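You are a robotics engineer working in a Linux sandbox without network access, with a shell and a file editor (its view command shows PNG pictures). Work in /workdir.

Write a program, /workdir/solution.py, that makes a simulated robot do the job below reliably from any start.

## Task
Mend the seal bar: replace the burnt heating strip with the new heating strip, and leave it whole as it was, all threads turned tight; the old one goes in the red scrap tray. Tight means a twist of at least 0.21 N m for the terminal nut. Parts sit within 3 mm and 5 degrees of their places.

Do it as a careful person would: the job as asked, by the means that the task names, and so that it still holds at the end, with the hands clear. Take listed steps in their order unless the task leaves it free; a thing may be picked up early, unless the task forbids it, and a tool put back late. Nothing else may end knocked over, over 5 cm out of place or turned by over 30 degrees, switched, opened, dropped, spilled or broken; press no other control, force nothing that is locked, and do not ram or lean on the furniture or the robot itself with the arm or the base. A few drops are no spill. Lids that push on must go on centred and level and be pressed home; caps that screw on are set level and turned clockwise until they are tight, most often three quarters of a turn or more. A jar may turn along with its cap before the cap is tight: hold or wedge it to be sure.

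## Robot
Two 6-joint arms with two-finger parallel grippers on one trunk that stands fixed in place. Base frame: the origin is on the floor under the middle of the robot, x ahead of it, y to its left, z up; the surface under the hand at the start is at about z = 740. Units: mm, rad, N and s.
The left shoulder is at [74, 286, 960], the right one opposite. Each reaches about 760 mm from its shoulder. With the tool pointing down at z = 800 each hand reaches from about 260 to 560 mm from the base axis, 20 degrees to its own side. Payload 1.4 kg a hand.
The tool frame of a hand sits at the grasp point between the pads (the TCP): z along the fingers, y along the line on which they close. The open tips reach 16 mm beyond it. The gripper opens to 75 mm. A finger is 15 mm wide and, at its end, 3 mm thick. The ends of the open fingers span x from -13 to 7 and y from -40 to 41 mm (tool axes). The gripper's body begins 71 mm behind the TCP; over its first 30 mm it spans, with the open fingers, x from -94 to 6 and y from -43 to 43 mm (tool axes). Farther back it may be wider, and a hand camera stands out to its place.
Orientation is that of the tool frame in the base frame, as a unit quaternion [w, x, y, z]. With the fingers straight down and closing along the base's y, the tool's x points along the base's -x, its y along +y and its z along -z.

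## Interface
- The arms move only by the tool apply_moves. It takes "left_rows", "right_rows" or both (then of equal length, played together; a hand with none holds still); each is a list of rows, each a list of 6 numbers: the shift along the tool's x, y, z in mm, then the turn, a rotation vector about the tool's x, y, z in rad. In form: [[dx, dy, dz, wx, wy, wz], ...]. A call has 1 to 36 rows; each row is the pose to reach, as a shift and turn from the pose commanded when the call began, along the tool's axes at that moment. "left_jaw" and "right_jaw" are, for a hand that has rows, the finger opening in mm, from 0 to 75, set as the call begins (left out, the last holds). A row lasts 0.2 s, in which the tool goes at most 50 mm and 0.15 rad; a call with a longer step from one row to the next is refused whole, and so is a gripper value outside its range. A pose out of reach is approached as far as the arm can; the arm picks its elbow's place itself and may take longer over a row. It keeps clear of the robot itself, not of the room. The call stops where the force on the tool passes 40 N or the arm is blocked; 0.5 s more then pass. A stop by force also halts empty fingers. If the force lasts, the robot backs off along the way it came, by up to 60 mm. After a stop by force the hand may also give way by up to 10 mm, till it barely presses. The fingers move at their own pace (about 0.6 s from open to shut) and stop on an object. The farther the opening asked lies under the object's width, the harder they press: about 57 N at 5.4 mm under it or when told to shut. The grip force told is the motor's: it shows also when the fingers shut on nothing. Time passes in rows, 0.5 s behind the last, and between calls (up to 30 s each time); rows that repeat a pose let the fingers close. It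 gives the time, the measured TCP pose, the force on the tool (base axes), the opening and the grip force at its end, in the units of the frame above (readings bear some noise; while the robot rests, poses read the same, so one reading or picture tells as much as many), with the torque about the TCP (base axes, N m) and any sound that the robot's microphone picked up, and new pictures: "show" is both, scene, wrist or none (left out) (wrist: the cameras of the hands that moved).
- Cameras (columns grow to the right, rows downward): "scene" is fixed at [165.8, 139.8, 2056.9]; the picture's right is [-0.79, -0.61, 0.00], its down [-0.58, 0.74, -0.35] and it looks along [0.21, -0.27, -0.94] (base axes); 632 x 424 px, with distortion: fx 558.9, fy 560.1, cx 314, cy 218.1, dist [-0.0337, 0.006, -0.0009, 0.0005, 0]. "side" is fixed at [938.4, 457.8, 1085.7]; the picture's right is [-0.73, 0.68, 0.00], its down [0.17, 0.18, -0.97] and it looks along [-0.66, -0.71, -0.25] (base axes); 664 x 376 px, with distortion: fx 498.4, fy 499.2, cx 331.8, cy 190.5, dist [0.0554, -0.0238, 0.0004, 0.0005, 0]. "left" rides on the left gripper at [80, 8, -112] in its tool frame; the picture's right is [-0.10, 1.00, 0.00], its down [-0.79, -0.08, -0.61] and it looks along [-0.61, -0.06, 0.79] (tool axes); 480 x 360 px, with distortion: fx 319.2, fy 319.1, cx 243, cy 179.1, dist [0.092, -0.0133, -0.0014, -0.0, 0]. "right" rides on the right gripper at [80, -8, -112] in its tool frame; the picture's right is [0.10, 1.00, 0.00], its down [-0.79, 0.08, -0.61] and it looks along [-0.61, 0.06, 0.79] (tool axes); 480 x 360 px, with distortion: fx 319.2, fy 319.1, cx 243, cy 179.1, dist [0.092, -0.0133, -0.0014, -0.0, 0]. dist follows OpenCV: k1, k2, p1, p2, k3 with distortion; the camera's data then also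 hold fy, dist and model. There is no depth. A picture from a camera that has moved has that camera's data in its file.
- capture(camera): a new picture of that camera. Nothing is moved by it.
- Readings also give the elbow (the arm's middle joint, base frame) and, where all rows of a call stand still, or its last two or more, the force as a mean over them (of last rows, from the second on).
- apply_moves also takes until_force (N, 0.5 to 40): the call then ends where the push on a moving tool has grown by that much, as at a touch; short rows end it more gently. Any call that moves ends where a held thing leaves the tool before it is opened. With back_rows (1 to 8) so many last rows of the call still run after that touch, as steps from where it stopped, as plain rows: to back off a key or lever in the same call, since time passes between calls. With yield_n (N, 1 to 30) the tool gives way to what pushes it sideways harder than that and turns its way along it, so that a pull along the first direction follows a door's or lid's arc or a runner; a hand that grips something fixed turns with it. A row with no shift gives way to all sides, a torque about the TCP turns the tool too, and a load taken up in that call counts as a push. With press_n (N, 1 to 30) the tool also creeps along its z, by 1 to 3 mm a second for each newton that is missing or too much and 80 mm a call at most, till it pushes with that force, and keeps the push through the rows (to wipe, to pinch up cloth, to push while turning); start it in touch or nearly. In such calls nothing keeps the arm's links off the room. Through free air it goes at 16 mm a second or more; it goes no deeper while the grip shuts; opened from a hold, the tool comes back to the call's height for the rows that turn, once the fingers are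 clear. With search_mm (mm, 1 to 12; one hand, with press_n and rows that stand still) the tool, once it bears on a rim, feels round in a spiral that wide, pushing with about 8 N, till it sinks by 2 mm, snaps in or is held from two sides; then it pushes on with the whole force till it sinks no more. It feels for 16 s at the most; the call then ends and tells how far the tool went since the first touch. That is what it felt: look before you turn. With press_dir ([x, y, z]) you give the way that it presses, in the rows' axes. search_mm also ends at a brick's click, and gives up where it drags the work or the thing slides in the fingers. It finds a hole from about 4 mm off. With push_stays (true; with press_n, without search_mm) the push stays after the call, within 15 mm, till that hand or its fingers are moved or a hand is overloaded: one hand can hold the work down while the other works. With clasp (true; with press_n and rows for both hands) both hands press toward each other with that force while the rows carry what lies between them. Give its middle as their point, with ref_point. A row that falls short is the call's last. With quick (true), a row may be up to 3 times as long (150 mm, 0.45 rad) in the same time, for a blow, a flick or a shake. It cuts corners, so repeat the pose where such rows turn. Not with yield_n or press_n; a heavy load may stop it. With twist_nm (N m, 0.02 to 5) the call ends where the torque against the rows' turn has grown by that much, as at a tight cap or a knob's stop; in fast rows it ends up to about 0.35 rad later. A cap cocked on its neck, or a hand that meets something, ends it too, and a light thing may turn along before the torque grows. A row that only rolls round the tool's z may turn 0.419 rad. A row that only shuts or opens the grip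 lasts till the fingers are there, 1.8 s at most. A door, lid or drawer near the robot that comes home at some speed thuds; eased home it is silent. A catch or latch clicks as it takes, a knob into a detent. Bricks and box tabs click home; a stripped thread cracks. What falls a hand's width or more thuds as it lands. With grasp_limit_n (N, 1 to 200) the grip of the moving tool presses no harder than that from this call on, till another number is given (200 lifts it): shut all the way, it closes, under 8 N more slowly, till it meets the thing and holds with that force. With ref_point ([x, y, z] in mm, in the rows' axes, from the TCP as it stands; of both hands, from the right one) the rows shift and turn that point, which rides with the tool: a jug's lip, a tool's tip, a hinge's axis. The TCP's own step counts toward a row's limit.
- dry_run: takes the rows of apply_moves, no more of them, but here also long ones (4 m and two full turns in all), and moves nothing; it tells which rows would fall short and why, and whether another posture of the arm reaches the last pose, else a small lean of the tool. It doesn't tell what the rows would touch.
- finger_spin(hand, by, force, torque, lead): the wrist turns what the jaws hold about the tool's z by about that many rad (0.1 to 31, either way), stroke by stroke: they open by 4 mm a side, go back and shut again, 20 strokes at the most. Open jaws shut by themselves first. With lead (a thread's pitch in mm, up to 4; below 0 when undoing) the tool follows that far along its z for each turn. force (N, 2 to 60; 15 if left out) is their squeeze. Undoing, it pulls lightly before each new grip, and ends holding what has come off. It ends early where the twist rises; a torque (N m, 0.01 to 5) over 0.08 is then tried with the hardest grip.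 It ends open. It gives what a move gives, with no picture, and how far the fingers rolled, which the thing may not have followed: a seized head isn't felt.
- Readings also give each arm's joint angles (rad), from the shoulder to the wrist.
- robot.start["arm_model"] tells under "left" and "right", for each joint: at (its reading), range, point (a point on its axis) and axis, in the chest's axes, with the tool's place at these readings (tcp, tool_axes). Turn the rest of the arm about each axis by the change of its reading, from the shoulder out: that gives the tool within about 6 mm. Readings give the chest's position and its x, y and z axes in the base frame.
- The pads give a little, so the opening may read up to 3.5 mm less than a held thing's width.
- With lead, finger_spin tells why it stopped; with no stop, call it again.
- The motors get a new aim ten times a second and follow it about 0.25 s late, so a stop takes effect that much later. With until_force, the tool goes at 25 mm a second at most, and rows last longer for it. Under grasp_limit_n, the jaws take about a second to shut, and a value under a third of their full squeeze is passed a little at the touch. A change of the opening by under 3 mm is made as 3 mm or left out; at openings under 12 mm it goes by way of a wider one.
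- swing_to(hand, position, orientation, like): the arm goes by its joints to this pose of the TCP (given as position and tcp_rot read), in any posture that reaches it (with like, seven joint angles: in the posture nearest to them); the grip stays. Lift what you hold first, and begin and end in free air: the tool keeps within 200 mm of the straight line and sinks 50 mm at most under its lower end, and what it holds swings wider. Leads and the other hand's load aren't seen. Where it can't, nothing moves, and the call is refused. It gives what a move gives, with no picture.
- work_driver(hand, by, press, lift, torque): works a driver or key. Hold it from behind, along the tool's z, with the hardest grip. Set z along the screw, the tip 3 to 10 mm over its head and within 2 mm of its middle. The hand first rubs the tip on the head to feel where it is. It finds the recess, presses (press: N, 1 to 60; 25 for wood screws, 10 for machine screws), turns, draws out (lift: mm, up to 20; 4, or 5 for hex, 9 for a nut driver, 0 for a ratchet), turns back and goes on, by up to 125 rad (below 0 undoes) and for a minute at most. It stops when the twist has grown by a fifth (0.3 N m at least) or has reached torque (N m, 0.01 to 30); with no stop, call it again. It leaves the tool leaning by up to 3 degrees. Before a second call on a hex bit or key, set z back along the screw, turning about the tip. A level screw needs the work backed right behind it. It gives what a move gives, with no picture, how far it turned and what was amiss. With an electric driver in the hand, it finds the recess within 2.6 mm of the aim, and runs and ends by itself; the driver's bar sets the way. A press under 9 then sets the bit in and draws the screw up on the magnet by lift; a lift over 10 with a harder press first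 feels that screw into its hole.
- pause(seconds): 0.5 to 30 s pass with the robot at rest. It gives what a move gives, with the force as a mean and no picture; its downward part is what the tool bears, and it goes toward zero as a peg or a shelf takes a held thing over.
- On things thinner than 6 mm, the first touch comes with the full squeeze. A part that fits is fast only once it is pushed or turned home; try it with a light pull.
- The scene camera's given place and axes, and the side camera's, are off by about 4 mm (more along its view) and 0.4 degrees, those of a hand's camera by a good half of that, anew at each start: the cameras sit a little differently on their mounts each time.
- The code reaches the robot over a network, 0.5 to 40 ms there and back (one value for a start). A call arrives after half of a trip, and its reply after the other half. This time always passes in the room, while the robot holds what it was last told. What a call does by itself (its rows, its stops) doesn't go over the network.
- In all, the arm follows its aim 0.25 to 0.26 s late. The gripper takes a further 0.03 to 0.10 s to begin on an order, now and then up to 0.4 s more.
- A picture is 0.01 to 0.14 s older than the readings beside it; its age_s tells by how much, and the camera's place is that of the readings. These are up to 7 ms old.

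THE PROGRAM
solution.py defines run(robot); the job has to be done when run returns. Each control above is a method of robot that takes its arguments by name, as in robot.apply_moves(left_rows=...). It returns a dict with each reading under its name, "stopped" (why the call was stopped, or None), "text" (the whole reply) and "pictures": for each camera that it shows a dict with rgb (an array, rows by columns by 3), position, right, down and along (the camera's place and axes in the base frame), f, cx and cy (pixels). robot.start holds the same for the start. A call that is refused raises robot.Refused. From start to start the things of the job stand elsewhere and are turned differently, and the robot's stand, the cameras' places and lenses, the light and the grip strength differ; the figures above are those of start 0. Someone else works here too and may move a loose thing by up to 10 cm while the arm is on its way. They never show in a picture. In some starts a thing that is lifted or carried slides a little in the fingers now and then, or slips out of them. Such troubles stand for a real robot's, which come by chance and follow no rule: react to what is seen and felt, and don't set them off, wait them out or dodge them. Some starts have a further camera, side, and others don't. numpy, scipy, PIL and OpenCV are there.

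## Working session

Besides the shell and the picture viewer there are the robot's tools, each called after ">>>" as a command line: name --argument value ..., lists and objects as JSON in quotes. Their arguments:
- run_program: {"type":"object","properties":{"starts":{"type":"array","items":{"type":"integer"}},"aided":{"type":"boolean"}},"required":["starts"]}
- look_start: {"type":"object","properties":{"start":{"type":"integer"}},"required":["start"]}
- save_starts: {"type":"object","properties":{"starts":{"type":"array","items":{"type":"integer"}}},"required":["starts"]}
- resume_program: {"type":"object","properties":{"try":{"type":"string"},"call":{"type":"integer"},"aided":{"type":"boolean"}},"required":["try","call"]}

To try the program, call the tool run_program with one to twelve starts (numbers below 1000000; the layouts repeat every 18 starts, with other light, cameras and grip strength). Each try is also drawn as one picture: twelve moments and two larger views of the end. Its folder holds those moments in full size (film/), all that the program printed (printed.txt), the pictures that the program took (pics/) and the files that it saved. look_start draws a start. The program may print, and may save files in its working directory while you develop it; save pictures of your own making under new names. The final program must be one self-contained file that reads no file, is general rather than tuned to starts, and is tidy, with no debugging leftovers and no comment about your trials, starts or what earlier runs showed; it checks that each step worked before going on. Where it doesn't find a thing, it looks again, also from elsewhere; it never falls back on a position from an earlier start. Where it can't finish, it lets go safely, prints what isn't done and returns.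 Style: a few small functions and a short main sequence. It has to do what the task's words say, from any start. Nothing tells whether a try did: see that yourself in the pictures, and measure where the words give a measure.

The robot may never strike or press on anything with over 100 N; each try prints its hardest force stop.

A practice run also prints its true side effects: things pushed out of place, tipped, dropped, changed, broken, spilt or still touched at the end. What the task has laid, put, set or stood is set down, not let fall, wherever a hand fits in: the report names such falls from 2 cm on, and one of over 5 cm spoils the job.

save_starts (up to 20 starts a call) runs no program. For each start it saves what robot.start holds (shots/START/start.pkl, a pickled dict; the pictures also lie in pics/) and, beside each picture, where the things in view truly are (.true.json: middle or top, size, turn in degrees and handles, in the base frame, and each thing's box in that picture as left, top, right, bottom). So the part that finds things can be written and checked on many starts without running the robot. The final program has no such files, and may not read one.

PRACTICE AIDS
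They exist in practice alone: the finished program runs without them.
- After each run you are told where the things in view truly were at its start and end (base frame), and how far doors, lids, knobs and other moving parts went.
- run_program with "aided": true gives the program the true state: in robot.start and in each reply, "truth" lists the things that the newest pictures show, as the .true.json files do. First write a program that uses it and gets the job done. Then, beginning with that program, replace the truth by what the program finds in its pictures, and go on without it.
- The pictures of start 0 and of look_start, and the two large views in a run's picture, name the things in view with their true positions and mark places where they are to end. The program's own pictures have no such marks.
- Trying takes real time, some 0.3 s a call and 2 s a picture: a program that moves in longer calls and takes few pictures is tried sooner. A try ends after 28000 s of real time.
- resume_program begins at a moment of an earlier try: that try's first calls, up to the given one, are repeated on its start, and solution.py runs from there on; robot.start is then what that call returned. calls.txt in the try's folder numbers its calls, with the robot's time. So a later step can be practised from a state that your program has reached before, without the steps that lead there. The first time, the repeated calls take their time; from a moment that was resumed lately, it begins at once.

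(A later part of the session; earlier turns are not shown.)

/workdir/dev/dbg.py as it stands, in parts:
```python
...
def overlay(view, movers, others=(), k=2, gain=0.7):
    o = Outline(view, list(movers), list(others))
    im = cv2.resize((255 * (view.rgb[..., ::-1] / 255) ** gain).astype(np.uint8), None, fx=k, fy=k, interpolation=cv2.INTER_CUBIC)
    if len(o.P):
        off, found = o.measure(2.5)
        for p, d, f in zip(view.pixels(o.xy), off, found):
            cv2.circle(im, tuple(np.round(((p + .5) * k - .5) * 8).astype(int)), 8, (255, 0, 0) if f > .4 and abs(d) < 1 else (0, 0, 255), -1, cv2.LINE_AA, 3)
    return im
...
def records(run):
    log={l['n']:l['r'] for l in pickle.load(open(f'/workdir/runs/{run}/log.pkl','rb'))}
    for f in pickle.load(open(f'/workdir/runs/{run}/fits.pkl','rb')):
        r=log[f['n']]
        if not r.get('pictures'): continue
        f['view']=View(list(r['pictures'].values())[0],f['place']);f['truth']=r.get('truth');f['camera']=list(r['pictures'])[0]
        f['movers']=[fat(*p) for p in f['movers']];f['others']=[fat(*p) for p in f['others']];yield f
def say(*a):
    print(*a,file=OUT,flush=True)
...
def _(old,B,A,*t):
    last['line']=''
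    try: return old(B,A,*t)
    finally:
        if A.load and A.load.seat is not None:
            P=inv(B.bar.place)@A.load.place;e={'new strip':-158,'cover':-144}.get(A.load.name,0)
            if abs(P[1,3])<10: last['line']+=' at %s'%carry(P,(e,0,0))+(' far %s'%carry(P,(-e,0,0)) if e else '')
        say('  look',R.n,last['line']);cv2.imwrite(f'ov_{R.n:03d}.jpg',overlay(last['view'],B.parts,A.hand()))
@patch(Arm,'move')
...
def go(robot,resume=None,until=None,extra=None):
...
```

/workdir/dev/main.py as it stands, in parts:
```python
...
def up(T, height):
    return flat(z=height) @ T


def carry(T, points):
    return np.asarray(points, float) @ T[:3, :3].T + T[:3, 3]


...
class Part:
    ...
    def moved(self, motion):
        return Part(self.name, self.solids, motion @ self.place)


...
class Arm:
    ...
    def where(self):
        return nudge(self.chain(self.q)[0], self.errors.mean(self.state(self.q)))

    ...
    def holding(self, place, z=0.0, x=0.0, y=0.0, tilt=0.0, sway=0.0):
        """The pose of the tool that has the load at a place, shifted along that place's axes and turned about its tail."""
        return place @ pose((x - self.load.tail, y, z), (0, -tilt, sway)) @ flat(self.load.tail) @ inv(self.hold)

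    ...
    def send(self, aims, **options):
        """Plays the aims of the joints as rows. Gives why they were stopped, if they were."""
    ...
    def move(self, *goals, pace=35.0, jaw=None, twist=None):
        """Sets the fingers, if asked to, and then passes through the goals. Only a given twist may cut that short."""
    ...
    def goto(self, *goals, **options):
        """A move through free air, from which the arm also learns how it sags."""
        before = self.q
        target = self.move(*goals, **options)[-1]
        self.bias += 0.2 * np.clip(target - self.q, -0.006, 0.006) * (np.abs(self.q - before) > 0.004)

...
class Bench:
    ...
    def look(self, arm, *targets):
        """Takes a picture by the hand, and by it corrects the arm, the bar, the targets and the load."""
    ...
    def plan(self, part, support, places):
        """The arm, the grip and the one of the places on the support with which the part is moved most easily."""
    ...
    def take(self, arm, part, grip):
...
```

View /workdir/view/a.png

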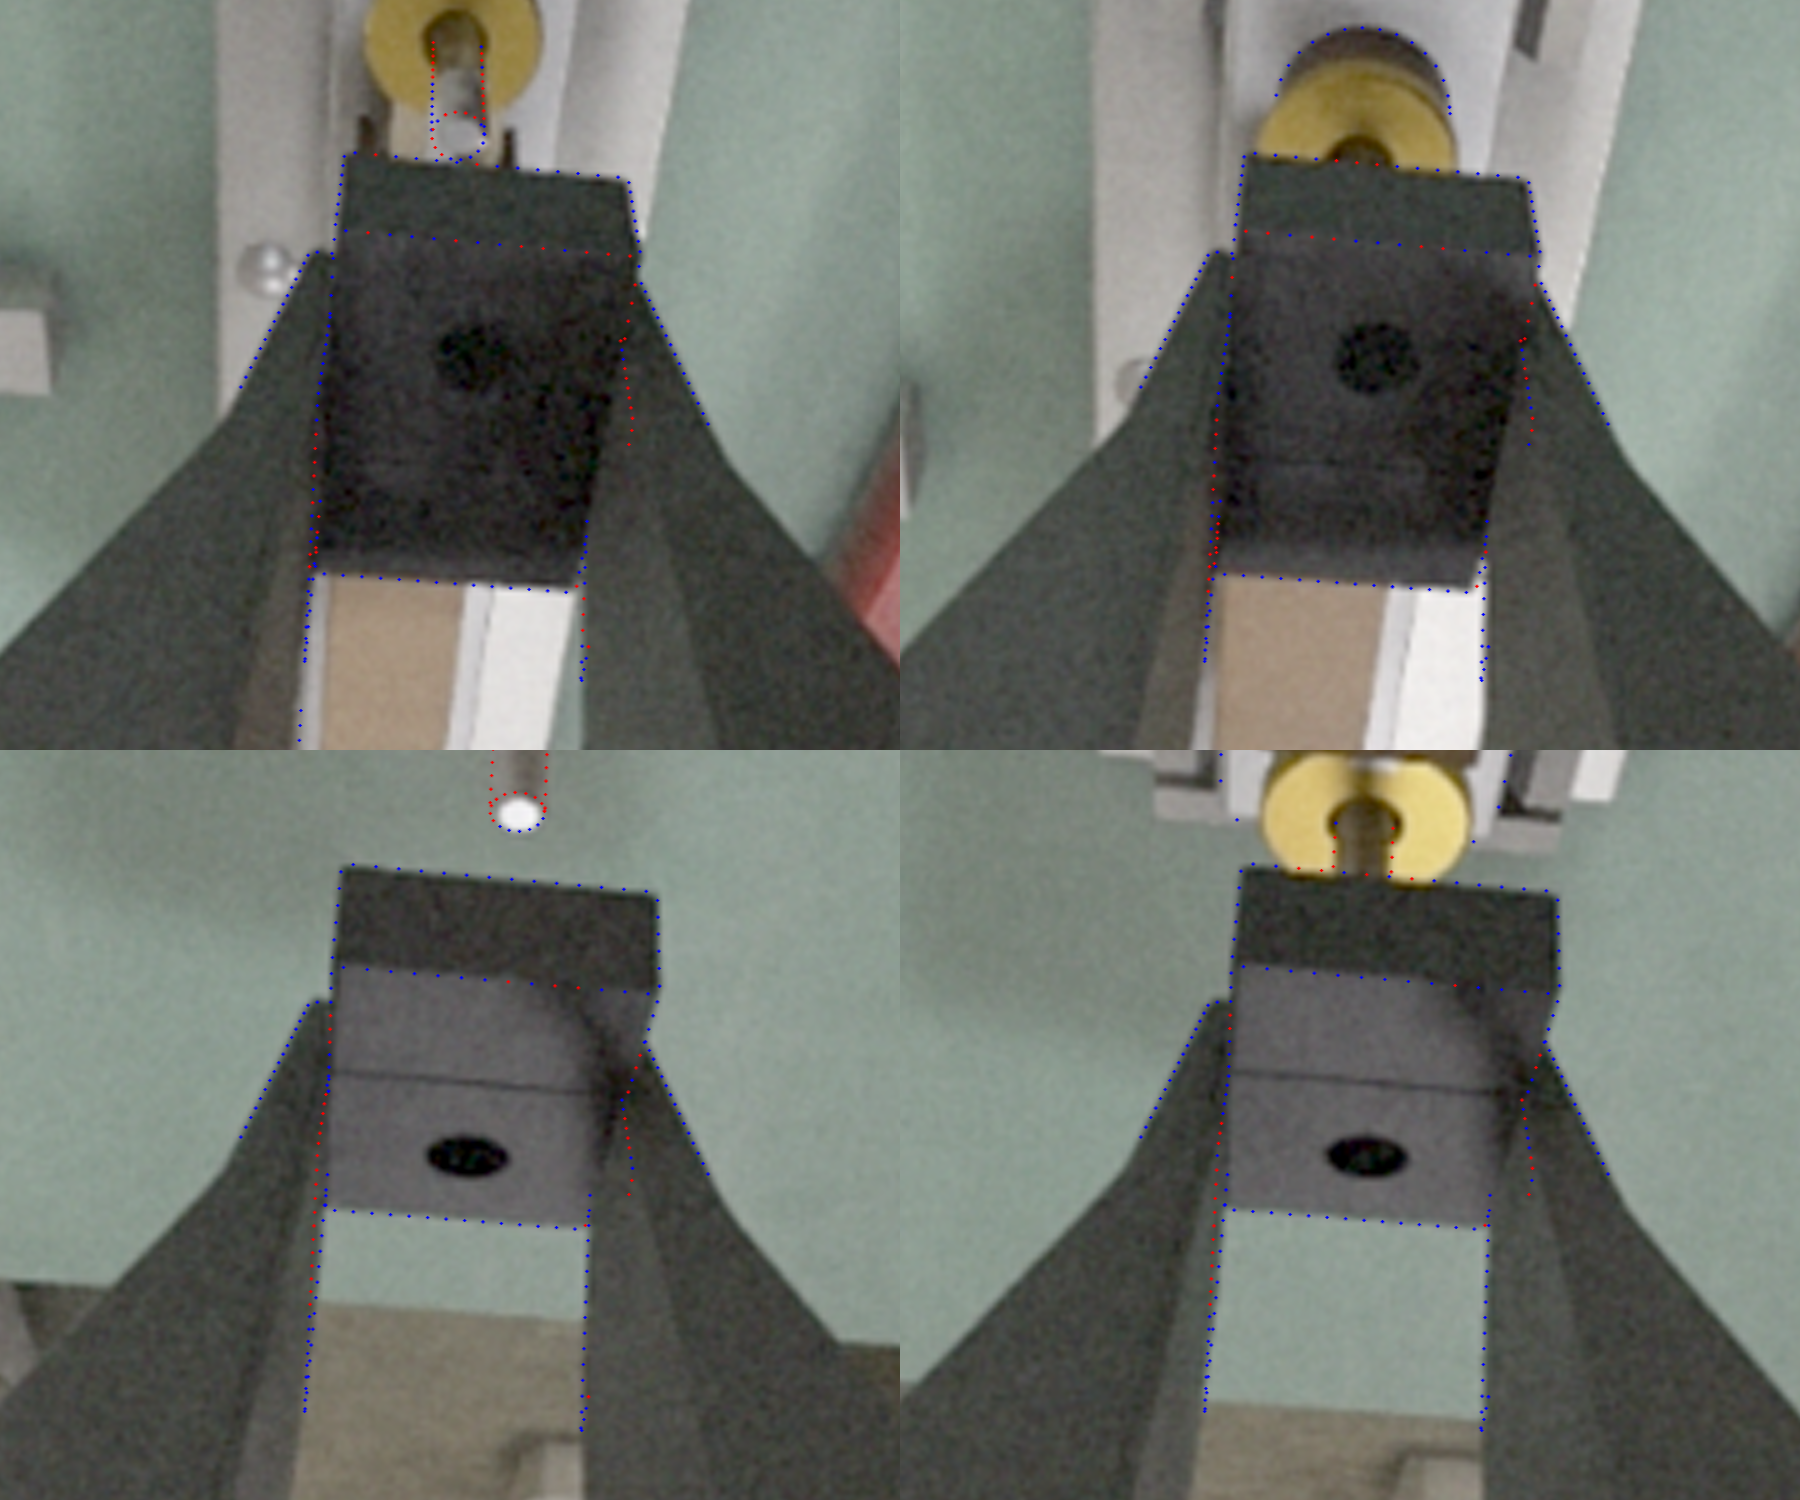

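```bash
cd /workdir/dev && cat > x1.py <<'X'
from dbg import *
import dbg
def extra(B):
    dbg.VERBOSE=0
    part=B.clamps[1]
    arm,grip,turn,seat=B.plan(part,B.bar,[part.seat])
    B.take(arm,part,grip)
    rim=25
    def at(h,x=0,y=0): return arm.holding(B.bar.place@seat,h,x,y)
    def rel(): return (inv(B.bar.place@seat)@part.place)[:3,3]
    arm.goto(at(55));B.look(arm);arm.goto(at(rim+5),pace=10);B.look(arm)
    for y in np.arange(-2.4,2.5,1.2):
        for x in np.arange(-3.6,2.5,1.2):
            arm.move(at(rim+4,x,y),pace=6);a=rel();arm.move(at(rim-5,x,y),pace=4);b=rel()
            say('hop %.1f %.1f'%(x,y),a,b,'IN' if b[2]<rim-3 else '',np.array(dbg.R.log[-1]['r']['right_ft_force']))
            arm.move(at(rim+4,x,y),pace=6)
    B.look(arm)
    for x,y in (2,0),(0,2.5),(-3.5,0),(0,-2.5),(2.5,2.5),(-3,-3):
        arm.goto(at(rim+6,x,y),pace=6);arm.move(at(rim-1,x,y),pace=4);a=rel();t=dbg.R.log[-1]['r']['t']
        down=arm.where()[:3,:3].T@[0,0,-1]
        arm.send([arm.aim]*2,press_n=6,search_mm=5,press_dir=down.tolist())
        r=dbg.R.log[-1]['r'];say('search',x,y,a,rel(),'t %.1f'%(r['t']-t),r['text'][:700])
        arm.aim=arm.q+arm.bias
        arm.move(up(arm.where(),rim+8-rel()[2]),pace=5);say(' up',rel())
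        for k in range(2):
            target=arm.move(at(rim+8+4*k,3*k,3*k))[-1];say(' sync',rel());arm.aim=arm.aim+arm.q-target
        B.look(arm)
X
cat > /workdir/solution.py <<'X'
import sys
sys.path.insert(0,'/workdir/dev')
import dbg,x1
def run(robot):
    dbg.go(robot,resume=('021_start4',249),until=12,extra=x1.extra)
X
```

```text
(no output)
```

>>> resume_program --try "021_start4" --call 249 --aided true

```text
start 4: the program ran to its end; ended at 784 s after 146 calls; force stops 0; side effects: sb clamp is still touched; picture: runs/022_start4/film.png
truly, at the start (base frame, mm): new heating strip middle [443.0, -176.0, 756.0], turned -134.0 degrees; non-stick cover middle [368.0, -135.0, 775.0], turned -135.0 degrees; end clamp middle [475.0, -29.0, 787.0], turned -135.0 degrees; end clamp middle [262.0, -242.0, 787.0], turned 45.0 degrees; terminal nut middle [480.0, -23.0, 802.0], turned -135.0 degrees; terminal nut middle [257.0, -247.0, 802.0], turned -135.0 degrees; scrap top [215.0, -108.0, 744.0], turned -142.0 degrees; seal bar middle [368.0, -135.0, 775.0], turned -135.0 degrees; red scrap tray middle [215.0, -108.0, 752.0], turned -142.0 degrees; strip rest middle [461.0, -194.0, 747.0], turned -134.0 degrees; leaflet middle [606.0, -345.0, 873.0], turned -132.0 degrees; figure seven type block middle [104.0, -525.0, 761.0], turned -135.0 degrees; type tray middle [16.0, -473.0, 746.0], turned -135.0 degrees; figure two type block middle [22.0, -514.0, 761.0], turned -135.0 degrees; figure four type block middle [68.0, -561.0, 761.0], turned -135.0 degrees
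truly, at the end (base frame, mm): new heating strip middle [369.0, -135.0, 778.0], turned -135.0 degrees; non-stick cover middle [371.0, -134.0, 775.0], turned -135.0 degrees; end clamp middle [475.0, -30.0, 790.0], turned -135.0 degrees; end clamp middle [259.0, -237.0, 825.0], turned 45.0 degrees; terminal nut middle [438.0, 43.0, 748.0], turned -165.0 degrees; terminal nut middle [287.0, -342.0, 748.0], turned 179.0 degrees; burnt heating strip middle [217.0, -108.0, 746.0], turned -142.0 degrees; scrap top [215.0, -108.0, 744.0], turned -142.0 degrees; red scrap tray middle [215.0, -108.0, 752.0], turned -142.0 degrees; seal bar middle [368.0, -136.0, 775.0], turned -135.0 degrees; strip rest middle [461.0, -194.0, 747.0], turned -134.0 degrees; type tray middle [16.0, -473.0, 746.0], turned -135.0 degrees; leaflet middle [606.0, -345.0, 873.0], turned -132.0 degrees; figure two type block middle [22.0, -514.0, 761.0], turned -135.0 degrees
```

```bash
cd /workdir && cut -c1-900 runs/022_start4/dbg.txt
```

```text
  plan 0.0s right lean 0 grip [ 0.8  0.  18.7] to [ 268.7 -244.5  780. ] 45
  look 252  | end clamp 0.73 -0.5 -0.4 0.0 -0.1°
  look 254  | end clamp 0.73 0.5 0.3 0.0 0.3°
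  look 258  | load 0.93 0.93 (0.7 0.2 0.4|0.0 -0.0 0.1)
  look 260  | jig 0.82 arm(0.2 0.6 -0.0|0.2 -0.1 -0.1) | seal bar 0.70 -0.1 0.1 0.0 0.0° | load 0.78 0.78 (0.6 0.2 0.4|0.0 0.1 0.2) at [-157.5    1.6   94.9]
  look 262  | jig 0.82 arm(-0.2 0.3 -0.1|0.1 0.1 0.1) | seal bar 0.77 0.1 -0.0 0.0 -0.0° | load 0.80 0.80 (0.6 0.2 0.4|0.0 0.1 0.2) at [-158.4    1.    70. ]
hop -3.6 -2.4 [-3.3 -3.2 29.3] [-3.1 -2.8 23.5]  [1.1 0.3 5.9]
hop -2.4 -2.4 [-1.5 -3.  29.6] [-1.4 -2.7 23.3]  [-0.4 -1.   5.4]
hop -1.2 -2.4 [-0.2 -3.2 28.9] [-0.5 -2.7 23.3]  [0.2 0.6 5.6]
hop -0.0 -2.4 [ 1.8 -3.  29.4] [ 1.4 -3.5 23.6]  [ 0.5 -0.2  6.4]
hop 1.2 -2.4 [ 4.6 -3.7 30.4] [ 2.  -2.3 23.5]  [ 1.2 -0.2  5.5]
hop 2.4 -2.4 [ 2.8 -3.5 29.5] [ 2.6 -2.5 23.5]  [-0.1 -0.2  4.9]
hop -3.6 -1.2 [-2.7 -2.3 28.7] [-3.8 -1.6 23.5]  [0.4 0.4 6.8]
hop -2.4 -1.2 [-1.5 -1.1 29.5] [-1.7 -1.4 23.6]  [ 0.5 -0.5  4.9]
hop -1.2 -1.2 [-0.1 -2.  29.2] [ 0.1 -2.  23.5]  [ 0.4 -0.6  6.3]
hop -0.0 -1.2 [ 0.7 -1.5 29.4] [ 0.8 -1.5 23.7]  [ 1.4 -0.6  7.1]
hop 1.2 -1.2 [ 2.2 -2.  30.1] [ 0.9 -0.3 19.9] IN [0.8 1.  1.5]
hop 2.4 -1.2 [ 2.9 -1.4 30. ] [ 2.9 -1.8 23.4]  [-1.1  0.   6.7]
hop -3.6 0.0 [-1.9 -1.3 29.2] [-3.5 -0.2 23.3]  [ 1.3 -0.3  6.1]
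hop -2.4 0.0 [-2.3  0.3 28.6] [-1.3 -0.1 23.7]  [-0.2  0.5  5. ]
hop -1.2 0.0 [-0.5 -0.1 29.4] [ 0.1 -0.1 23.4]  [0.4 0.8 6.8]
hop -0.0 0.0 [ 0.6 -0.5 29.2] [ 0.8 -0.1 20.2] IN [ 0.9 -0.4  1.1]
hop 1.2 0.0 [ 1.4 -0.  29. ] [ 0.6  0.8 19.8] IN [0.2 0.1 1.1]
hop 2.4 0.0 [ 2.1 -0.1 29.4] [ 1.8  0.3 19.9] IN [ 0.6 -1.1  1.4]
hop -3.6 1.2 [-2.7 -1.  29.4] [-2.9  1.  23.1]  [-0.2  0.2  6.6]
hop -2.4 1.2 [-2.4  0.8 28.7] [-1.8  0.9 23.3]  [ 0.1 -0.7  5.8]
hop -1.2 1.2 [-0.6  1.4 28.9] [-1.1  0.8 23.3]  [-0.9 -0.3  6.9]
hop -0.0 1.2 [ 0.3  0.6 29. ] [ 1.   1.1 19.6] IN [-0.6 -0.8  1.7]
hop 1.2 1.2 [ 2.1  0.5 29.2] [ 1.3  0.9 19.5] IN [-0.9 -0.7  0.5]
hop 2.4 1.2 [ 3.   1.3 30. ] [ 2.1  1.  20. ] IN [0.8 0.4 0.6]
hop -3.6 2.4 [-2.9  1.7 28.5] [-3.7  2.  23.2]  [-0.6  1.3  4.7]
hop -2.4 2.4 [-1.4  2.3 29.4] [-1.3  2.4 23.3]  [ 0.1 -0.2  5.2]
hop -1.2 2.4 [-0.9  2.5 29.2] [-0.6  2.5 23.5]  [1.1 0.5 5.4]
hop -0.0 2.4 [-0.7  2.4 28.8] [ 0.6  1.6 20.5] IN [-0.1 -0.5  0.3]
hop 1.2 2.4 [ 2.9  2.2 29.6] [ 1.3  1.6 19.5] IN [0.1 0.2 1.6]
hop 2.4 2.4 [ 2.6  1.9 29.2] [ 2.7  1.7 19.8] IN [-0.7  0.3  0.7]
  look 353  | jig 0.81 arm(0.4 -0.1 0.0|-0.0 -0.1 0.0) | seal bar 0.74 -0.1 0.1 0.0 0.0° | load 0.81 0.81 (0.5 0.2 0.4|0.0 0.1 0.2) at [-155.     0.7   69.3]
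  !! 356 None [('the right tool went since the first touch', [-0.7, 0.0, 0.4])]
search 2 0 [ 0.7  0.9 23.8] [ 1.7  1.  -1.5] t 18.7 t: 681.6
left_position: [246.1, 298.8, 1004.9]
left_tcp_rot: [0.0, -0.003, 1.0, -0.004]
left_ft_force: [0.1, 0.5, 0.6]
left_mean force: [-0.36, 0.56, -0.21]
left_moment: [-0.02, 0.01, -0.01]
left_opening: 75.0
left_grasp_force: 0.1
left_joint angles: [-0.002, -0.155, 0.0, 1.869, 1.428, 1.562, 0.005]
left_elbow: [39.0, 299.8, 1221.1]
right_position: [262.2, -244.5, 796.6]
right_tcp_rot: [0.005, -0.425, 0.905, -0.005]
right_ft_force: [2.4, -0.7, 7.0]
right_mean force: [0.06, 0.92, 7.3]
right_moment: [0.0, 0.08, 0.04]
right_opening: 25.3
right_grasp_force: 49.9
right_joint angles: [0.375, 0.188, 0.0, 2.428, 0.513, 1.58, -0.503]
right_elbow: [125.0, -274.0, 1219.0]
right joints allow a turn abou
 up [-8.3  5.6 25.7]
 sync [-10.1   4.8  26.3]
 sync [ 3.9  2.9 36.4]
  look 360  | jig 0.75 arm(-0.0 0.5 -0.1|0.1 0.0 0.1) | seal bar 0.67 -0.8 -0.1 0.0 -0.1° | load 0.81 0.81 (0.6 0.1 0.4|-0.0 0.1 0.2) at [-153.2    2.5   76.4]
  !! 363 None [('the right tool went since the first touch', [-2.4, 2.7, -0.2])]
search 0 2.5 [-2.4  3.4 23.4] [-1.7  7.3 22.9] t 17.1 t: 704.4
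left_position: [246.1, 298.8, 1004.9]
left_tcp_rot: [0.0, -0.003, 1.0, -0.004]
left_ft_force: [-1.1, 0.7, -1.1]
left_mean force: [-0.31, 0.56, -0.15]
left_moment: [0.02, -0.02, 0.02]
left_opening: 75.0
left_grasp_force: 0.0
left_joint angles: [-0.002, -0.155, 0.0, 1.869, 1.428, 1.562, 0.005]
left_elbow: [39.0, 299.8, 1221.1]
right_position: [254.6, -241.3, 821.6]
right_tcp_rot: [0.001, -0.42, 0.907, -0.028]
right_ft_force: [0.7, -2.5, 6.5]
right_mean force: [0.09, 0.44, 7.6]
right_moment: [0.0, -0.07, 0.04]
right_opening: 25.3
right_grasp_force: 49.9
right_joint angles: [0.431, 0.103, 0.0, 2.405, 0.632, 1.627, -0.436]
right_elbow: [103.1, -279.8, 1223.1]
right joints allow a turn ab
 up [-9.  15.6 25.1]
 sync [-4.8  9.6 25.2]
 sync [ 2.6  5.1 37.2]
  look 367  | jig 0.80 arm(0.2 0.5 -0.0|0.1 -0.0 0.1) | seal bar 0.63 -0.2 -0.0 0.0 -0.0° | load 0.75 0.75 (0.6 0.2 0.3|0.0 0.1 0.2) at [-154.7    5.1   77.2]
  !! 370 None [('the right tool went since the first touch', [-0.8, -0.4, 0.0])]
search -3.5 0 [-5.   0.7 23.7] [-5.6  0.9 23.3] t 17.1 t: 726.3
left_position: [246.1, 298.8, 1004.9]
left_tcp_rot: [0.0, -0.003, 1.0, -0.004]
left_ft_force: [-0.5, 0.2, -0.4]
left_mean force: [-0.41, 0.48, -0.17]
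left_moment: [-0.03, -0.03, 0.0]
left_opening: 75.0
left_grasp_force: 0.1
left_joint angles: [-0.002, -0.155, 0.0, 1.869, 1.428, 1.562, 0.005]
left_elbow: [39.0, 299.8, 1221.1]
right_position: [256.1, -248.8, 821.9]
right_tcp_rot: [-0.004, -0.423, 0.906, -0.021]
right_ft_force: [0.6, -1.4, 7.4]
right_mean force: [0.06, 0.35, 7.64]
right_moment: [0.07, 0.04, 0.04]
right_opening: 25.3
right_grasp_force: 49.9
right_joint angles: [0.391, 0.105, 0.0, 2.402, 0.641, 1.614, -0.482]
right_elbow: [104.2, -282.0, 1223.1]
right joints allow a turn
 up [-10.8   7.1  25.9]
 sync [-5.5  7.8 25.2]
 sync [ 3.2  4.6 37.4]
  look 374  | jig 0.82 arm(0.2 0.5 -0.0|0.1 -0.0 0.1) | seal bar 0.65 -0.0 -0.0 0.0 0.0° | load 0.75 0.76 (0.5 0.2 0.4|0.0 0.1 0.1) at [-154.2    4.9   77.4]
  !! 377 None [('the right tool went since the first touch', [-0.3, -0.1, 0.1])]
search 0 -2.5 [-1.1 -2.5 23.4] [-1.  -1.9 23.2] t 17.1 t: 748.1
left_position: [246.1, 298.8, 1004.9]
left_tcp_rot: [0.0, -0.003, 1.0, -0.004]
left_ft_force: [-0.4, 1.2, 0.7]
left_mean force: [-0.35, 0.56, -0.2]
left_moment: [-0.01, 0.01, 0.05]
left_opening: 75.0
left_grasp_force: 0.1
left_joint angles: [-0.002, -0.155, 0.0, 1.869, 1.428, 1.562, 0.005]
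left_elbow: [39.0, 299.8, 1221.1]
right_position: [261.2, -247.6, 821.8]
right_tcp_rot: [-0.003, -0.425, 0.905, -0.022]
right_ft_force: [0.7, -2.3, 7.7]
right_mean force: [0.07, 0.43, 7.65]
right_moment: [0.05, -0.01, 0.09]
right_opening: 25.3
right_grasp_force: 49.6
right_joint angles: [0.391, 0.12, 0.0, 2.384, 0.642, 1.614, -0.489]
right_elbow: [107.9, -279.9, 1222.1]
right joints allow a turn a
 up [-6.6  5.6 25.5]
 sync [-4.   8.6 26.8]
 sync [ 1.8  5.3 35.4]
  look 381  | jig 0.80 arm(0.4 0.5 0.0|0.1 -0.1 0.0) | seal bar 0.68 -0.1 -0.1 0.0 0.0° | load 0.73 0.73 (0.5 0.1 0.4|0.0 0.1 0.1) at [-155.4    5.3   75.5]
  !! 384 stopped in row 2 (right hand): it sank and bears again, or is held from two sides; the commanded pose is now the measured one [('the right tool went since the first touch', [1.5, -3.0, -11.0]), ('stopped in row 2 (right hand)', 'it sank and bears again, or is held from two sides; the commanded pose is now the measured one')]
search 2.5 2.5 [ 2.2  2.3 23.6] [ 1.1 -0.5 12.6] t 7.1 t: 759.6
left_position: [246.4, 299.0, 1004.8]
left_tcp_rot: [0.001, -0.004, 1.0, -0.004]
left_ft_force: [0.4, 0.5, -0.2]
left_mean force: [-0.34, 0.56, -0.15]
left_moment: [-0.03, -0.01, -0.05]
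left_opening: 75.0
left_grasp_force: 0.0
left_joint angles: [-0.002, -0.155, 0.0, 1.869, 1.426, 1.562, 0.005]
left_elbow: [39.0, 299.8, 1221.1]
right_position: [262.0, -247.0, 810.8]
right_tcp_rot: [-0.009, -0.418, 0.908, -0.003]
right_ft_force: [-1.0, 0.0, -0.6]
right_mean force: [-0.49, 1.27, 6.86]
right_moment: [-0.02, 0.04, 0.04]
right_opening: 25.3
right_grasp_force: 49.7
right_joint angles: [0.365, 0.168, 0.0, 2.382, 0.607, 1.578, -0.497]
right_elbow: [120.0, -277.0, 1219.9]
right joints allow 
 up [ 1.1 -0.8 32.2]
 sync [-1.   0.  32.5]
 sync [ 2.9  4.2 36.6]
  look 388  | jig 0.81 arm(0.4 -0.4 0.0|-0.1 -0.1 -0.1) | seal bar 0.71 -0.0 -0.1 0.0 0.0° | load 0.74 0.80 (0.6 0.1 0.3|-0.0 0.1 0.1) at [-155.1    3.6   76.8]
  !! 391 None [('the right tool went since the first touch', [-0.1, -0.6, 0.2])]
search -3 -3 [-1.9 -3.3 23.6] [-2.3 -4.4 23.3] t 17.1 t: 782.0
left_position: [246.3, 299.0, 1004.9]
left_tcp_rot: [0.0, -0.003, 1.0, -0.004]
left_ft_force: [-0.4, 1.0, -0.6]
left_mean force: [-0.03, 0.23, -0.05]
left_moment: [0.0, -0.01, 0.02]
left_opening: 75.0
left_grasp_force: 0.1
left_joint angles: [-0.002, -0.155, 0.0, 1.869, 1.426, 1.562, 0.005]
left_elbow: [39.0, 299.8, 1221.1]
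right_position: [261.7, -250.1, 821.7]
right_tcp_rot: [-0.002, -0.428, 0.903, -0.02]
right_ft_force: [2.1, -2.1, 7.1]
right_mean force: [0.21, 0.34, 7.67]
right_moment: [0.07, 0.04, 0.06]
right_opening: 25.3
right_grasp_force: 49.8
right_joint angles: [0.377, 0.115, 0.0, 2.388, 0.639, 1.611, -0.508]
right_elbow: [107.1, -281.0, 1222.0]
right joints allow a turn a
 up [-7.6  2.8 26.7]
 sync [-5.3  9.2 25.4]
 sync [ 3.2  4.8 37. ]
  look 395  | jig 0.82 arm(0.0 0.8 -0.0|0.2 0.0 0.0) | seal bar 0.64 0.1 -0.1 0.0 0.0° | load 0.78 0.78 (0.5 0.1 0.4|-0.0 0.1 0.2) at [-154.1    5.7   76.9]
DONE
```

```bash
cd /workdir/dev && cat > x1.py <<'X'
from dbg import *
import dbg
HOPS = [0.85 * np.sqrt(k) * np.array([np.cos(2.4 * k), np.sin(2.4 * k)]) for k in range(25)]
def extra(B):
    dbg.VERBOSE=0
    part=B.new
    arm,grip,turn,seat=B.plan(part,B.bar,[part.seat@t for t in part.turns])
    part.place=part.place@turn
    B.take(arm,part,grip)
    rim=29
    def at(h,x=0,y=0,far=rim+10,fy=0): return arm.holding(B.bar.place@seat,h,x,y,(far-h)/316,(fy-y)/316)
    def rel(x=-158): return carry(inv(B.bar.place@seat)@part.place,(x,0,0))
    def M(): r=dbg.R.log[-1]['r'];return 'F',np.array(r['right_ft_force']),'M',(100*arm.where()[:3,:3].T@r['right_moment']).round()
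    arm.goto(at(58,far=66));B.look(arm);arm.goto(at(rim+6,far=rim+14),pace=10);B.look(arm)
    last=np.zeros(2)
    for s in HOPS:
        s=s+[1,0]
        arm.move(at(rim+4,*last),at(rim+4,*s),at(rim-6.5,*s),pace=4);last=s
        say('hop',s,rel(),rel(158),*M())
        if rel()[2]<rim-3.7: break
    arm.move(at(10,*s),pace=4);B.look(arm);say(rel(),rel(158))
    l=0
    for fy in [0,-1.2,-2.4,-3.6,-4.8,1.2,2.4,3.6,4.8,0]:
        arm.move(at(10,*s,rim+7,l),at(10,*s,rim+7,fy),pace=4);a=rel(158);l=fy
        arm.move(*[at(10,*s,rim+d,fy) for d in (2,-3,-8)],pace=4)
        say('far %.1f'%fy,a,rel(158),rel(),*M())
        B.look(arm)
X
cat > /workdir/solution.py <<'X'
import sys
sys.path.insert(0,'/workdir/dev')
import dbg,x1
def run(robot):
    dbg.go(robot,resume=('020_start4',194),until=9,extra=x1.extra)
X
sed -i "s/say('  look',R.n,last\['line'\]);/say('  look',R.n,last['line']+(' T%s'%[t[1:] for t in R.truths('new heat')] if A.load and A.load.name=='new strip' else ''));/" dbg.py
```

```text
(no output)
```

>>> resume_program --try "020_start4" --call 194 --aided true

```text
start 4: the program ran to its end; ended at 534 s after 46 calls; force stops 0; side effects: sb strip is still touched; picture: runs/023_start4/film.png
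truly, at the start (base frame, mm): new heating strip middle [443.0, -176.0, 756.0], turned -134.0 degrees; non-stick cover middle [368.0, -135.0, 775.0], turned -135.0 degrees; end clamp middle [475.0, -29.0, 787.0], turned -135.0 degrees; end clamp middle [262.0, -242.0, 787.0], turned 45.0 degrees; terminal nut middle [480.0, -23.0, 802.0], turned -135.0 degrees; terminal nut middle [257.0, -247.0, 802.0], turned -135.0 degrees; scrap top [215.0, -108.0, 744.0], turned -142.0 degrees; seal bar middle [368.0, -135.0, 775.0], turned -135.0 degrees; red scrap tray middle [215.0, -108.0, 752.0], turned -142.0 degrees; strip rest middle [461.0, -194.0, 747.0], turned -134.0 degrees; leaflet middle [606.0, -345.0, 873.0], turned -132.0 degrees; figure seven type block middle [104.0, -525.0, 761.0], turned -135.0 degrees; type tray middle [16.0, -473.0, 746.0], turned -135.0 degrees; figure two type block middle [22.0, -514.0, 761.0], turned -135.0 degrees; figure four type block middle [68.0, -561.0, 761.0], turned -135.0 degrees
truly, at the end (base frame, mm): new heating strip middle [369.0, -134.0, 785.0], turned -135.0 degrees; non-stick cover middle [480.0, -209.0, 762.0], turned -133.0 degrees; end clamp middle [375.0, 70.0, 747.0], turned -135.0 degrees; end clamp middle [263.0, -403.0, 747.0], turned -45.0 degrees; terminal nut middle [438.0, 43.0, 748.0], turned -165.0 degrees; terminal nut middle [287.0, -342.0, 748.0], turned 179.0 degrees; burnt heating strip middle [217.0, -108.0, 746.0], turned -142.0 degrees; scrap top [215.0, -108.0, 744.0], turned -142.0 degrees; seal bar middle [369.0, -135.0, 775.0], turned -135.0 degrees; red scrap tray middle [215.0, -108.0, 752.0], turned -142.0 degrees; strip rest middle [461.0, -194.0, 747.0], turned -134.0 degrees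; leaflet middle [606.0, -345.0, 873.0], turned -132.0 degrees; type tray middle [16.0, -473.0, 746.0], turned -135.0 degrees
```

```bash
cd /workdir && cut -c1-300 runs/023_start4/dbg.txt
```

```text
  plan 0.0s right lean 0 grip [-135.2    0.    10.7] to [ 380.7 -132.7  776. ] 45
  look 197  | jig 0.67 arm(0.9 -0.1 -0.2|-0.0 -0.2 0.1) | seal bar 0.85 -0.1 0.1 0.0 0.0° | new strip 0.87 1.0 -1.4 0.0 0.2°
  look 199  | jig 0.67 arm(0.9 0.0 -0.2|0.2 -0.1 0.3) | seal bar 0.79 -0.1 0.1 0.0 0.0° | new strip 0.84 -0.1 -0.0 -0.0 0.0°
  look 203  | jig 0.71 arm(-0.0 0.0 -0.1|0.1 0.0 0.1) | seal bar 0.85 -0.1 0.1 0.0 0.0° | load 0.42 0.55 (-1.8 0.4 0.4|0.1 -7.1 0.1) T[([443.0, -176.0, 832.0], -134.0, 0)]
  look 205  | jig 0.72 arm(0.9 -0.3 0.1|-0.1 -0.2 -0.1) | seal bar 0.58 -0.9 0.5 0.0 -0.1° | load 0.71 0.71 (-0.0 -0.2 0.1|-0.1 0.0 0.6) at [-157.9   -1.6   94.7] far [158.   -3.2 101.9] T[([369.0, -138.0, 825.0], -135.0, 6)]
  look 207  | jig 0.80 arm(0.2 0.3 0.1|0.1 -0.0 -0.0) | seal bar 0.55 -0.3 0.1 0.0 0.0° | load 0.68 0.69 (0.1 -0.1 0.0|-0.1 0.0 0.9) at [-156.3    0.4   71. ] far [159.5  -3.8  80.7] T[([369.0, -135.0, 803.0], -135.0, 5)]
hop [1. 0.] [-156.2    0.2   23.2] [159.3  -2.9  40. ] F [ 1.6  2.  -0.4] M [-4. 11. 10.]
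  look 210  | jig 0.80 arm(-0.4 -0.3 0.0|-0.1 0.1 -0.0) | seal bar 0.62 -0.2 -0.0 0.0 0.0° | load 0.70 0.70 (0.1 -0.2 0.0|-0.1 0.0 1.0) at [-156.5   -0.3   46.7] far [158.2  -3.9  75.1] T[([369.0, -135.0, 788.0], -135.0, 2)]
[-156.5   -0.3   10.7] [158.2  -3.9  39.1]
far 0.0 [157.8  -1.4  35.2] [159.3  -1.2  22.5] [-156.5    1.1   10.7] F [-2.2 -2.   0.3] M [-3. -4.  5.]
  look 213  | jig 0.82 arm(0.9 -0.6 0.1|-0.1 -0.2 -0.2) | seal bar 0.67 0.1 0.1 0.0 -0.0° | load 0.68 0.69 (0.5 -0.2 0.2|-0.1 -0.0 0.7) at [-156.8   -0.    46.7] far [159.   -2.   58.9] T[([369.0, -135.0, 785.0], -135.0, 2)]
far -1.2 [157.6  -3.8  35.1] [158.8  -0.2  22.6] [-157.     0.9   11.3] F [-1.8 -1.5  0.1] M [ -3. -14.  10.]
  look 216  | jig 0.82 arm(0.7 -0.5 0.1|-0.1 -0.2 -0.1) | seal bar 0.68 0.0 0.0 0.0 -0.0° | load 0.71 0.71 (0.4 -0.2 0.2|-0.1 0.0 0.8) at [-156.7    0.    47.3] far [159.1  -1.8  58.5] T[([369.0, -135.0, 785.0], -135.0, 2)]
far -2.4 [157.5  -3.3  34.2] [159.   -1.9  22.4] [-156.7    0.3   10.3] F [-2.2 -2.6  0.9] M [ -4. -18.   5.]
  look 219  | jig 0.81 arm(0.1 0.2 -0.0|0.0 -0.0 -0.1) | seal bar 0.64 -0.0 -0.0 0.0 0.0° | load 0.72 0.73 (0.4 -0.2 0.2|-0.1 0.0 0.8) at [-156.5    0.5   46.3] far [159.3  -2.5  58.7] T[([369.0, -134.0, 785.0], -135.0, 2)]
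far -3.6 [157.9  -5.1  34.3] [158.9  -2.8  22.4] [-156.9    0.5   10.2] F [-1.9 -1.4  0.2] M [-2. -4.  1.]
  look 222  | jig 0.84 arm(0.4 -0.2 0.0|-0.0 -0.1 -0.1) | seal bar 0.67 0.0 -0.0 0.0 -0.0° | load 0.73 0.71 (0.4 -0.2 0.2|-0.1 0.0 0.7) at [-156.7   -0.    46.1] far [159.1  -3.2  58.6] T[([369.0, -135.0, 785.0], -135.0, 2)]
far -4.8 [157.5  -4.6  33.6] [158.9  -3.4  21.6] [-156.9    0.2   10.5] F [-2.1 -2.   1.1] M [ -1. -22.   3.]
  look 225  | jig 0.83 arm(0.2 0.2 0.0|0.0 -0.1 -0.1) | seal bar 0.67 0.1 -0.1 0.0 0.0° | load 0.70 0.71 (0.5 -0.2 0.2|-0.1 -0.0 0.6) at [-156.7    0.3   46.5] far [159.1  -3.1  58.1] T[([369.0, -135.0, 785.0], -135.0, 2)]
far 1.2 [158.1  -1.2  34.6] [158.9  -0.4  21.4] [-156.9    0.5   10.5] F [-2.1 -3.   0.4] M [ -3. -36.   5.]
  look 228  | jig 0.83 arm(0.4 -0.2 -0.0|-0.0 -0.1 -0.0) | seal bar 0.67 0.0 -0.0 0.0 -0.0° | load 0.70 0.70 (0.5 -0.2 0.2|-0.1 -0.0 0.7) at [-156.7    0.    46.5] far [159.1  -1.6  57.4] T[([369.0, -135.0, 785.0], -135.0, 2)]
far 2.4 [157.5  -0.8  36.2] [159.1   0.9  22.3] [-156.7    0.4   11. ] F [-2.7 -2.4  1.6] M [ -3. -18.   7.]
  look 231  | jig 0.83 arm(0.4 -0.4 0.1|-0.1 -0.1 -0.1) | seal bar 0.65 0.0 -0.0 0.0 -0.0° | load 0.70 0.72 (0.4 -0.2 0.2|-0.1 0.0 0.9) at [-156.7   -0.1   47.1] far [159.1  -0.9  58.2] T[([369.0, -135.0, 785.0], -135.0, 2)]
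far 3.6 [158.1  -0.7  37.1] [159.3   0.6  21.8] [-156.5    0.5   10.8] F [-2.9 -2.6  0.6] M [ -4. -17.  20.]
  look 234  | jig 0.81 arm(0.2 -0.5 0.0|-0.1 -0.0 -0.1) | seal bar 0.67 -0.0 -0.0 0.0 -0.0° | load 0.72 0.72 (0.4 -0.1 0.2|-0.1 0.0 0.9) at [-156.8   -0.    46.8] far [159.1  -0.4  57.6] T[([369.0, -135.0, 785.0], -135.0, 2)]
far 4.8 [157.9  -1.1  35.9] [158.9   1.4  22.1] [-156.9    0.4   10.9] F [-1.9 -1.8 -0.4] M [  4. -17.  17.]
  look 237  | jig 0.81 arm(0.4 -0.3 0.0|-0.1 -0.1 -0.1) | seal bar 0.64 0.0 0.0 0.0 -0.0° | load 0.71 0.73 (0.4 -0.1 0.2|-0.1 0.0 1.0) at [-156.8   -0.1   46.9] far [159.   -0.   58.2] T[([369.0, -135.0, 785.0], -135.0, 2)]
far 0.0 [158.2  -3.   33.7] [159.1  -0.5  21.8] [-156.8    0.6   10.9] F [-1.7 -3.   0.6] M [ -1. -30.   1.]
  look 240  | jig 0.82 arm(0.3 -0.2 -0.0|-0.0 -0.1 -0.1) | seal bar 0.64 -0.1 0.0 0.0 0.0° | load 0.70 0.70 (0.4 -0.2 0.2|-0.1 0.0 0.9) at [-156.6    0.1   46.9] far [159.2  -1.   57.8] T[([369.0, -134.0, 785.0], -135.0, 2)]
DONE
```

```bash
cd /workdir/dev && cat > t23.py <<'X'
from dbg import *
out=[]
fs=[f for f in records('023_start4') if f['n']==203 and f['movers'][0].name=='new strip']
for f in fs:
    m=f['result'][0];v=f['view'];k=4;x0,y0=130,80;s=np.s_[y0*k:(y0+280)*k,x0*k:(x0+200)*k]
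    out.append(overlay(v,[p.moved(m) for p in f['movers']],f['others'],k=k,gain=0.8)[s])
cv2.imwrite('/workdir/view/a.png',np.hstack(out))
X
python t23.py
```

```text
(no output)
```

View /workdir/view/a.png

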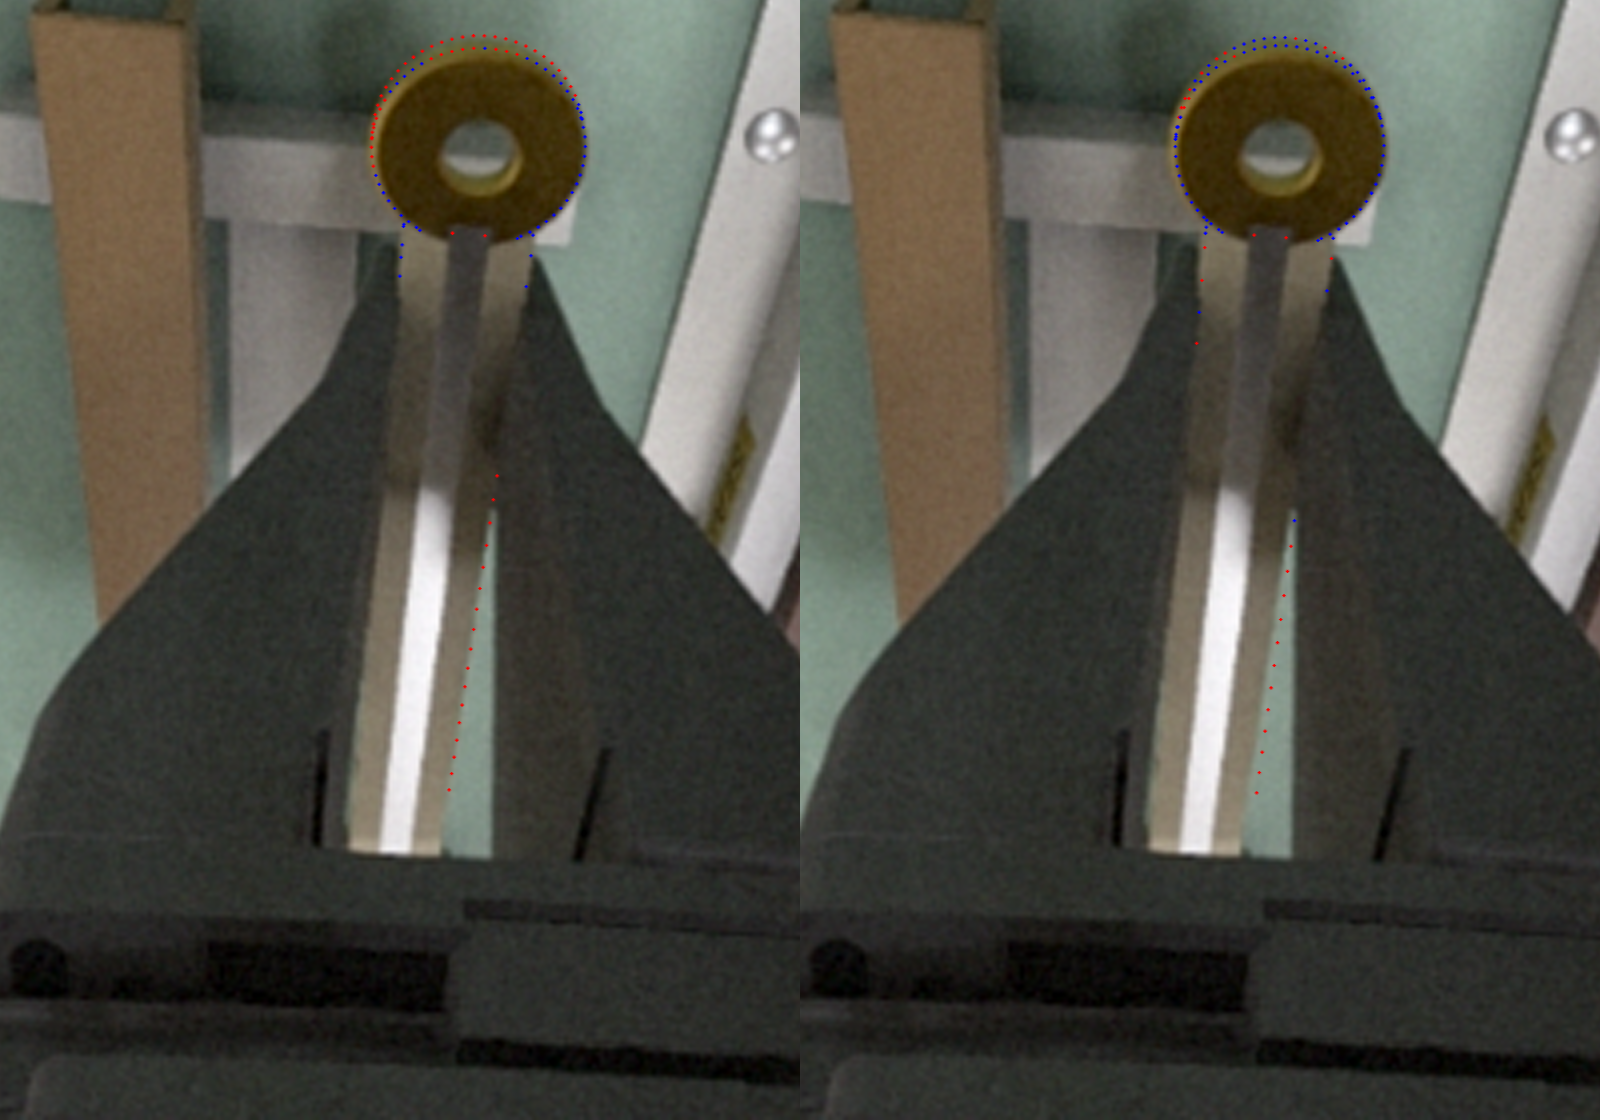

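```bash
cd /workdir/runs && for d in 009* 010* 014*; do echo $d $(stat -c '%w|%y' $d | cut -c12-19,47-56) $(ls $d | head -20 | tr '\n' ' ' | cut -c1-100) $(stat -c %y $d/printed.txt | cut -c12-19) $(tail -1 $d/calls.txt | cut -c1-60); done; ls -la --time-style=full-iso 010_start1 010_start6 | cut -c30-120 | head -40; df -h /workdir | tail -1; du -sh /workdir/runs
```

```text
009_start1 21:10:53 21:10:58. film film.png log.pkl pics printed.txt solution.py 21:10:54
009_start15 21:10:53 21:10:58. film film.png log.pkl pics printed.txt solution.py 21:10:54
009_start6 21:10:54 21:10:58. film film.png log.pkl pics printed.txt solution.py 21:10:54
010_start1 21:11:23 21:13:03. calls.txt film film.png id.pkl log.pkl pics printed.txt solution.py 21:11:23 136 147.7 s apply_moves
010_start15 21:11:23 21:13:01. calls.txt film film.png id.pkl log.pkl pics printed.txt solution.py 21:11:23 136 145.2 s apply_moves
010_start6 21:11:23 21:13:02. calls.txt film film.png id.pkl log.pkl pics printed.txt solution.py 21:11:23 136 145.6 s apply_moves
014_start18 21:48:48 21:48:59. calls.txt film film.png log.pkl pics printed.txt solution.py 21:48:48 3 8.3 s capture
014_start19 21:48:48 21:48:59. calls.txt film film.png log.pkl pics printed.txt solution.py 21:48:48 3 7.5 s capture
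014_start21 21:48:28 21:48:45. calls.txt film film.png log.pkl pics printed.txt solution.py 21:48:30 3 5.4 s capture
014_start23 21:48:48 21:48:59. calls.txt film film.png log.pkl pics printed.txt solution.py 21:48:49 3 8.1 s capture
014_start24 21:48:28 21:48:39. calls.txt film film.png log.pkl pics printed.txt solution.py 21:48:28 3 7.5 s capture
014_start28 21:48:47 21:48:58. calls.txt film film.png log.pkl pics printed.txt solution.py 21:48:50 3 7.3 s capture
014_start30 21:48:25 21:48:36. calls.txt film film.png log.pkl pics printed.txt solution.py 21:48:28 3 7.1 s capture
014_start33 21:48:28 21:48:39. calls.txt film film.png log.pkl pics printed.txt solution.py 21:48:28 3 7.5 s capture


4096 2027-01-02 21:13:03.560860214 +0000 .
4096 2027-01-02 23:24:02.721147460 +0000 ..
3057 1970-01-01 00:00:00.000000000 +0000 calls.txt
4096 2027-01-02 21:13:03.548860213 +0000 film
4905 1970-01-01 00:00:00.000000000 +0000 film.png
0715 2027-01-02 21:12:57.960485127 +0000 id.pkl
7437 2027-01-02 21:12:57.961392207 +0000 log.pkl
4096 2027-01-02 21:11:23.801711869 +0000 pics
   0 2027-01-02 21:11:23.768856566 +0000 printed.txt
 910 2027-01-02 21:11:23.510217176 +0000 solution.py



4096 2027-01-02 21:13:02.708860183 +0000 .
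4096 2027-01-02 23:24:02.721147460 +0000 ..
3057 1970-01-01 00:00:00.000000000 +0000 calls.txt
4096 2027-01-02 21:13:02.696860182 +0000 film
5917 1970-01-01 00:00:00.000000000 +0000 film.png
0715 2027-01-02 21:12:57.168132004 +0000 id.pkl
6372 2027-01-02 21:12:57.168859980 +0000 log.pkl
4096 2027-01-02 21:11:23.985187498 +0000 pics
   0 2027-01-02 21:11:23.953585180 +0000 printed.txt
 910 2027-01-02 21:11:23.694469185 +0000 solution.py
/dev/vda        252G  2.3G   79G   3% /
701M	/workdir/runstail: cannot open '009_start1/calls.txt' for reading: No such file or directory
tail: cannot open '009_start15/calls.txt' for reading: No such file or directory
tail: cannot open '009_start6/calls.txt' for reading: No such file or directory
```

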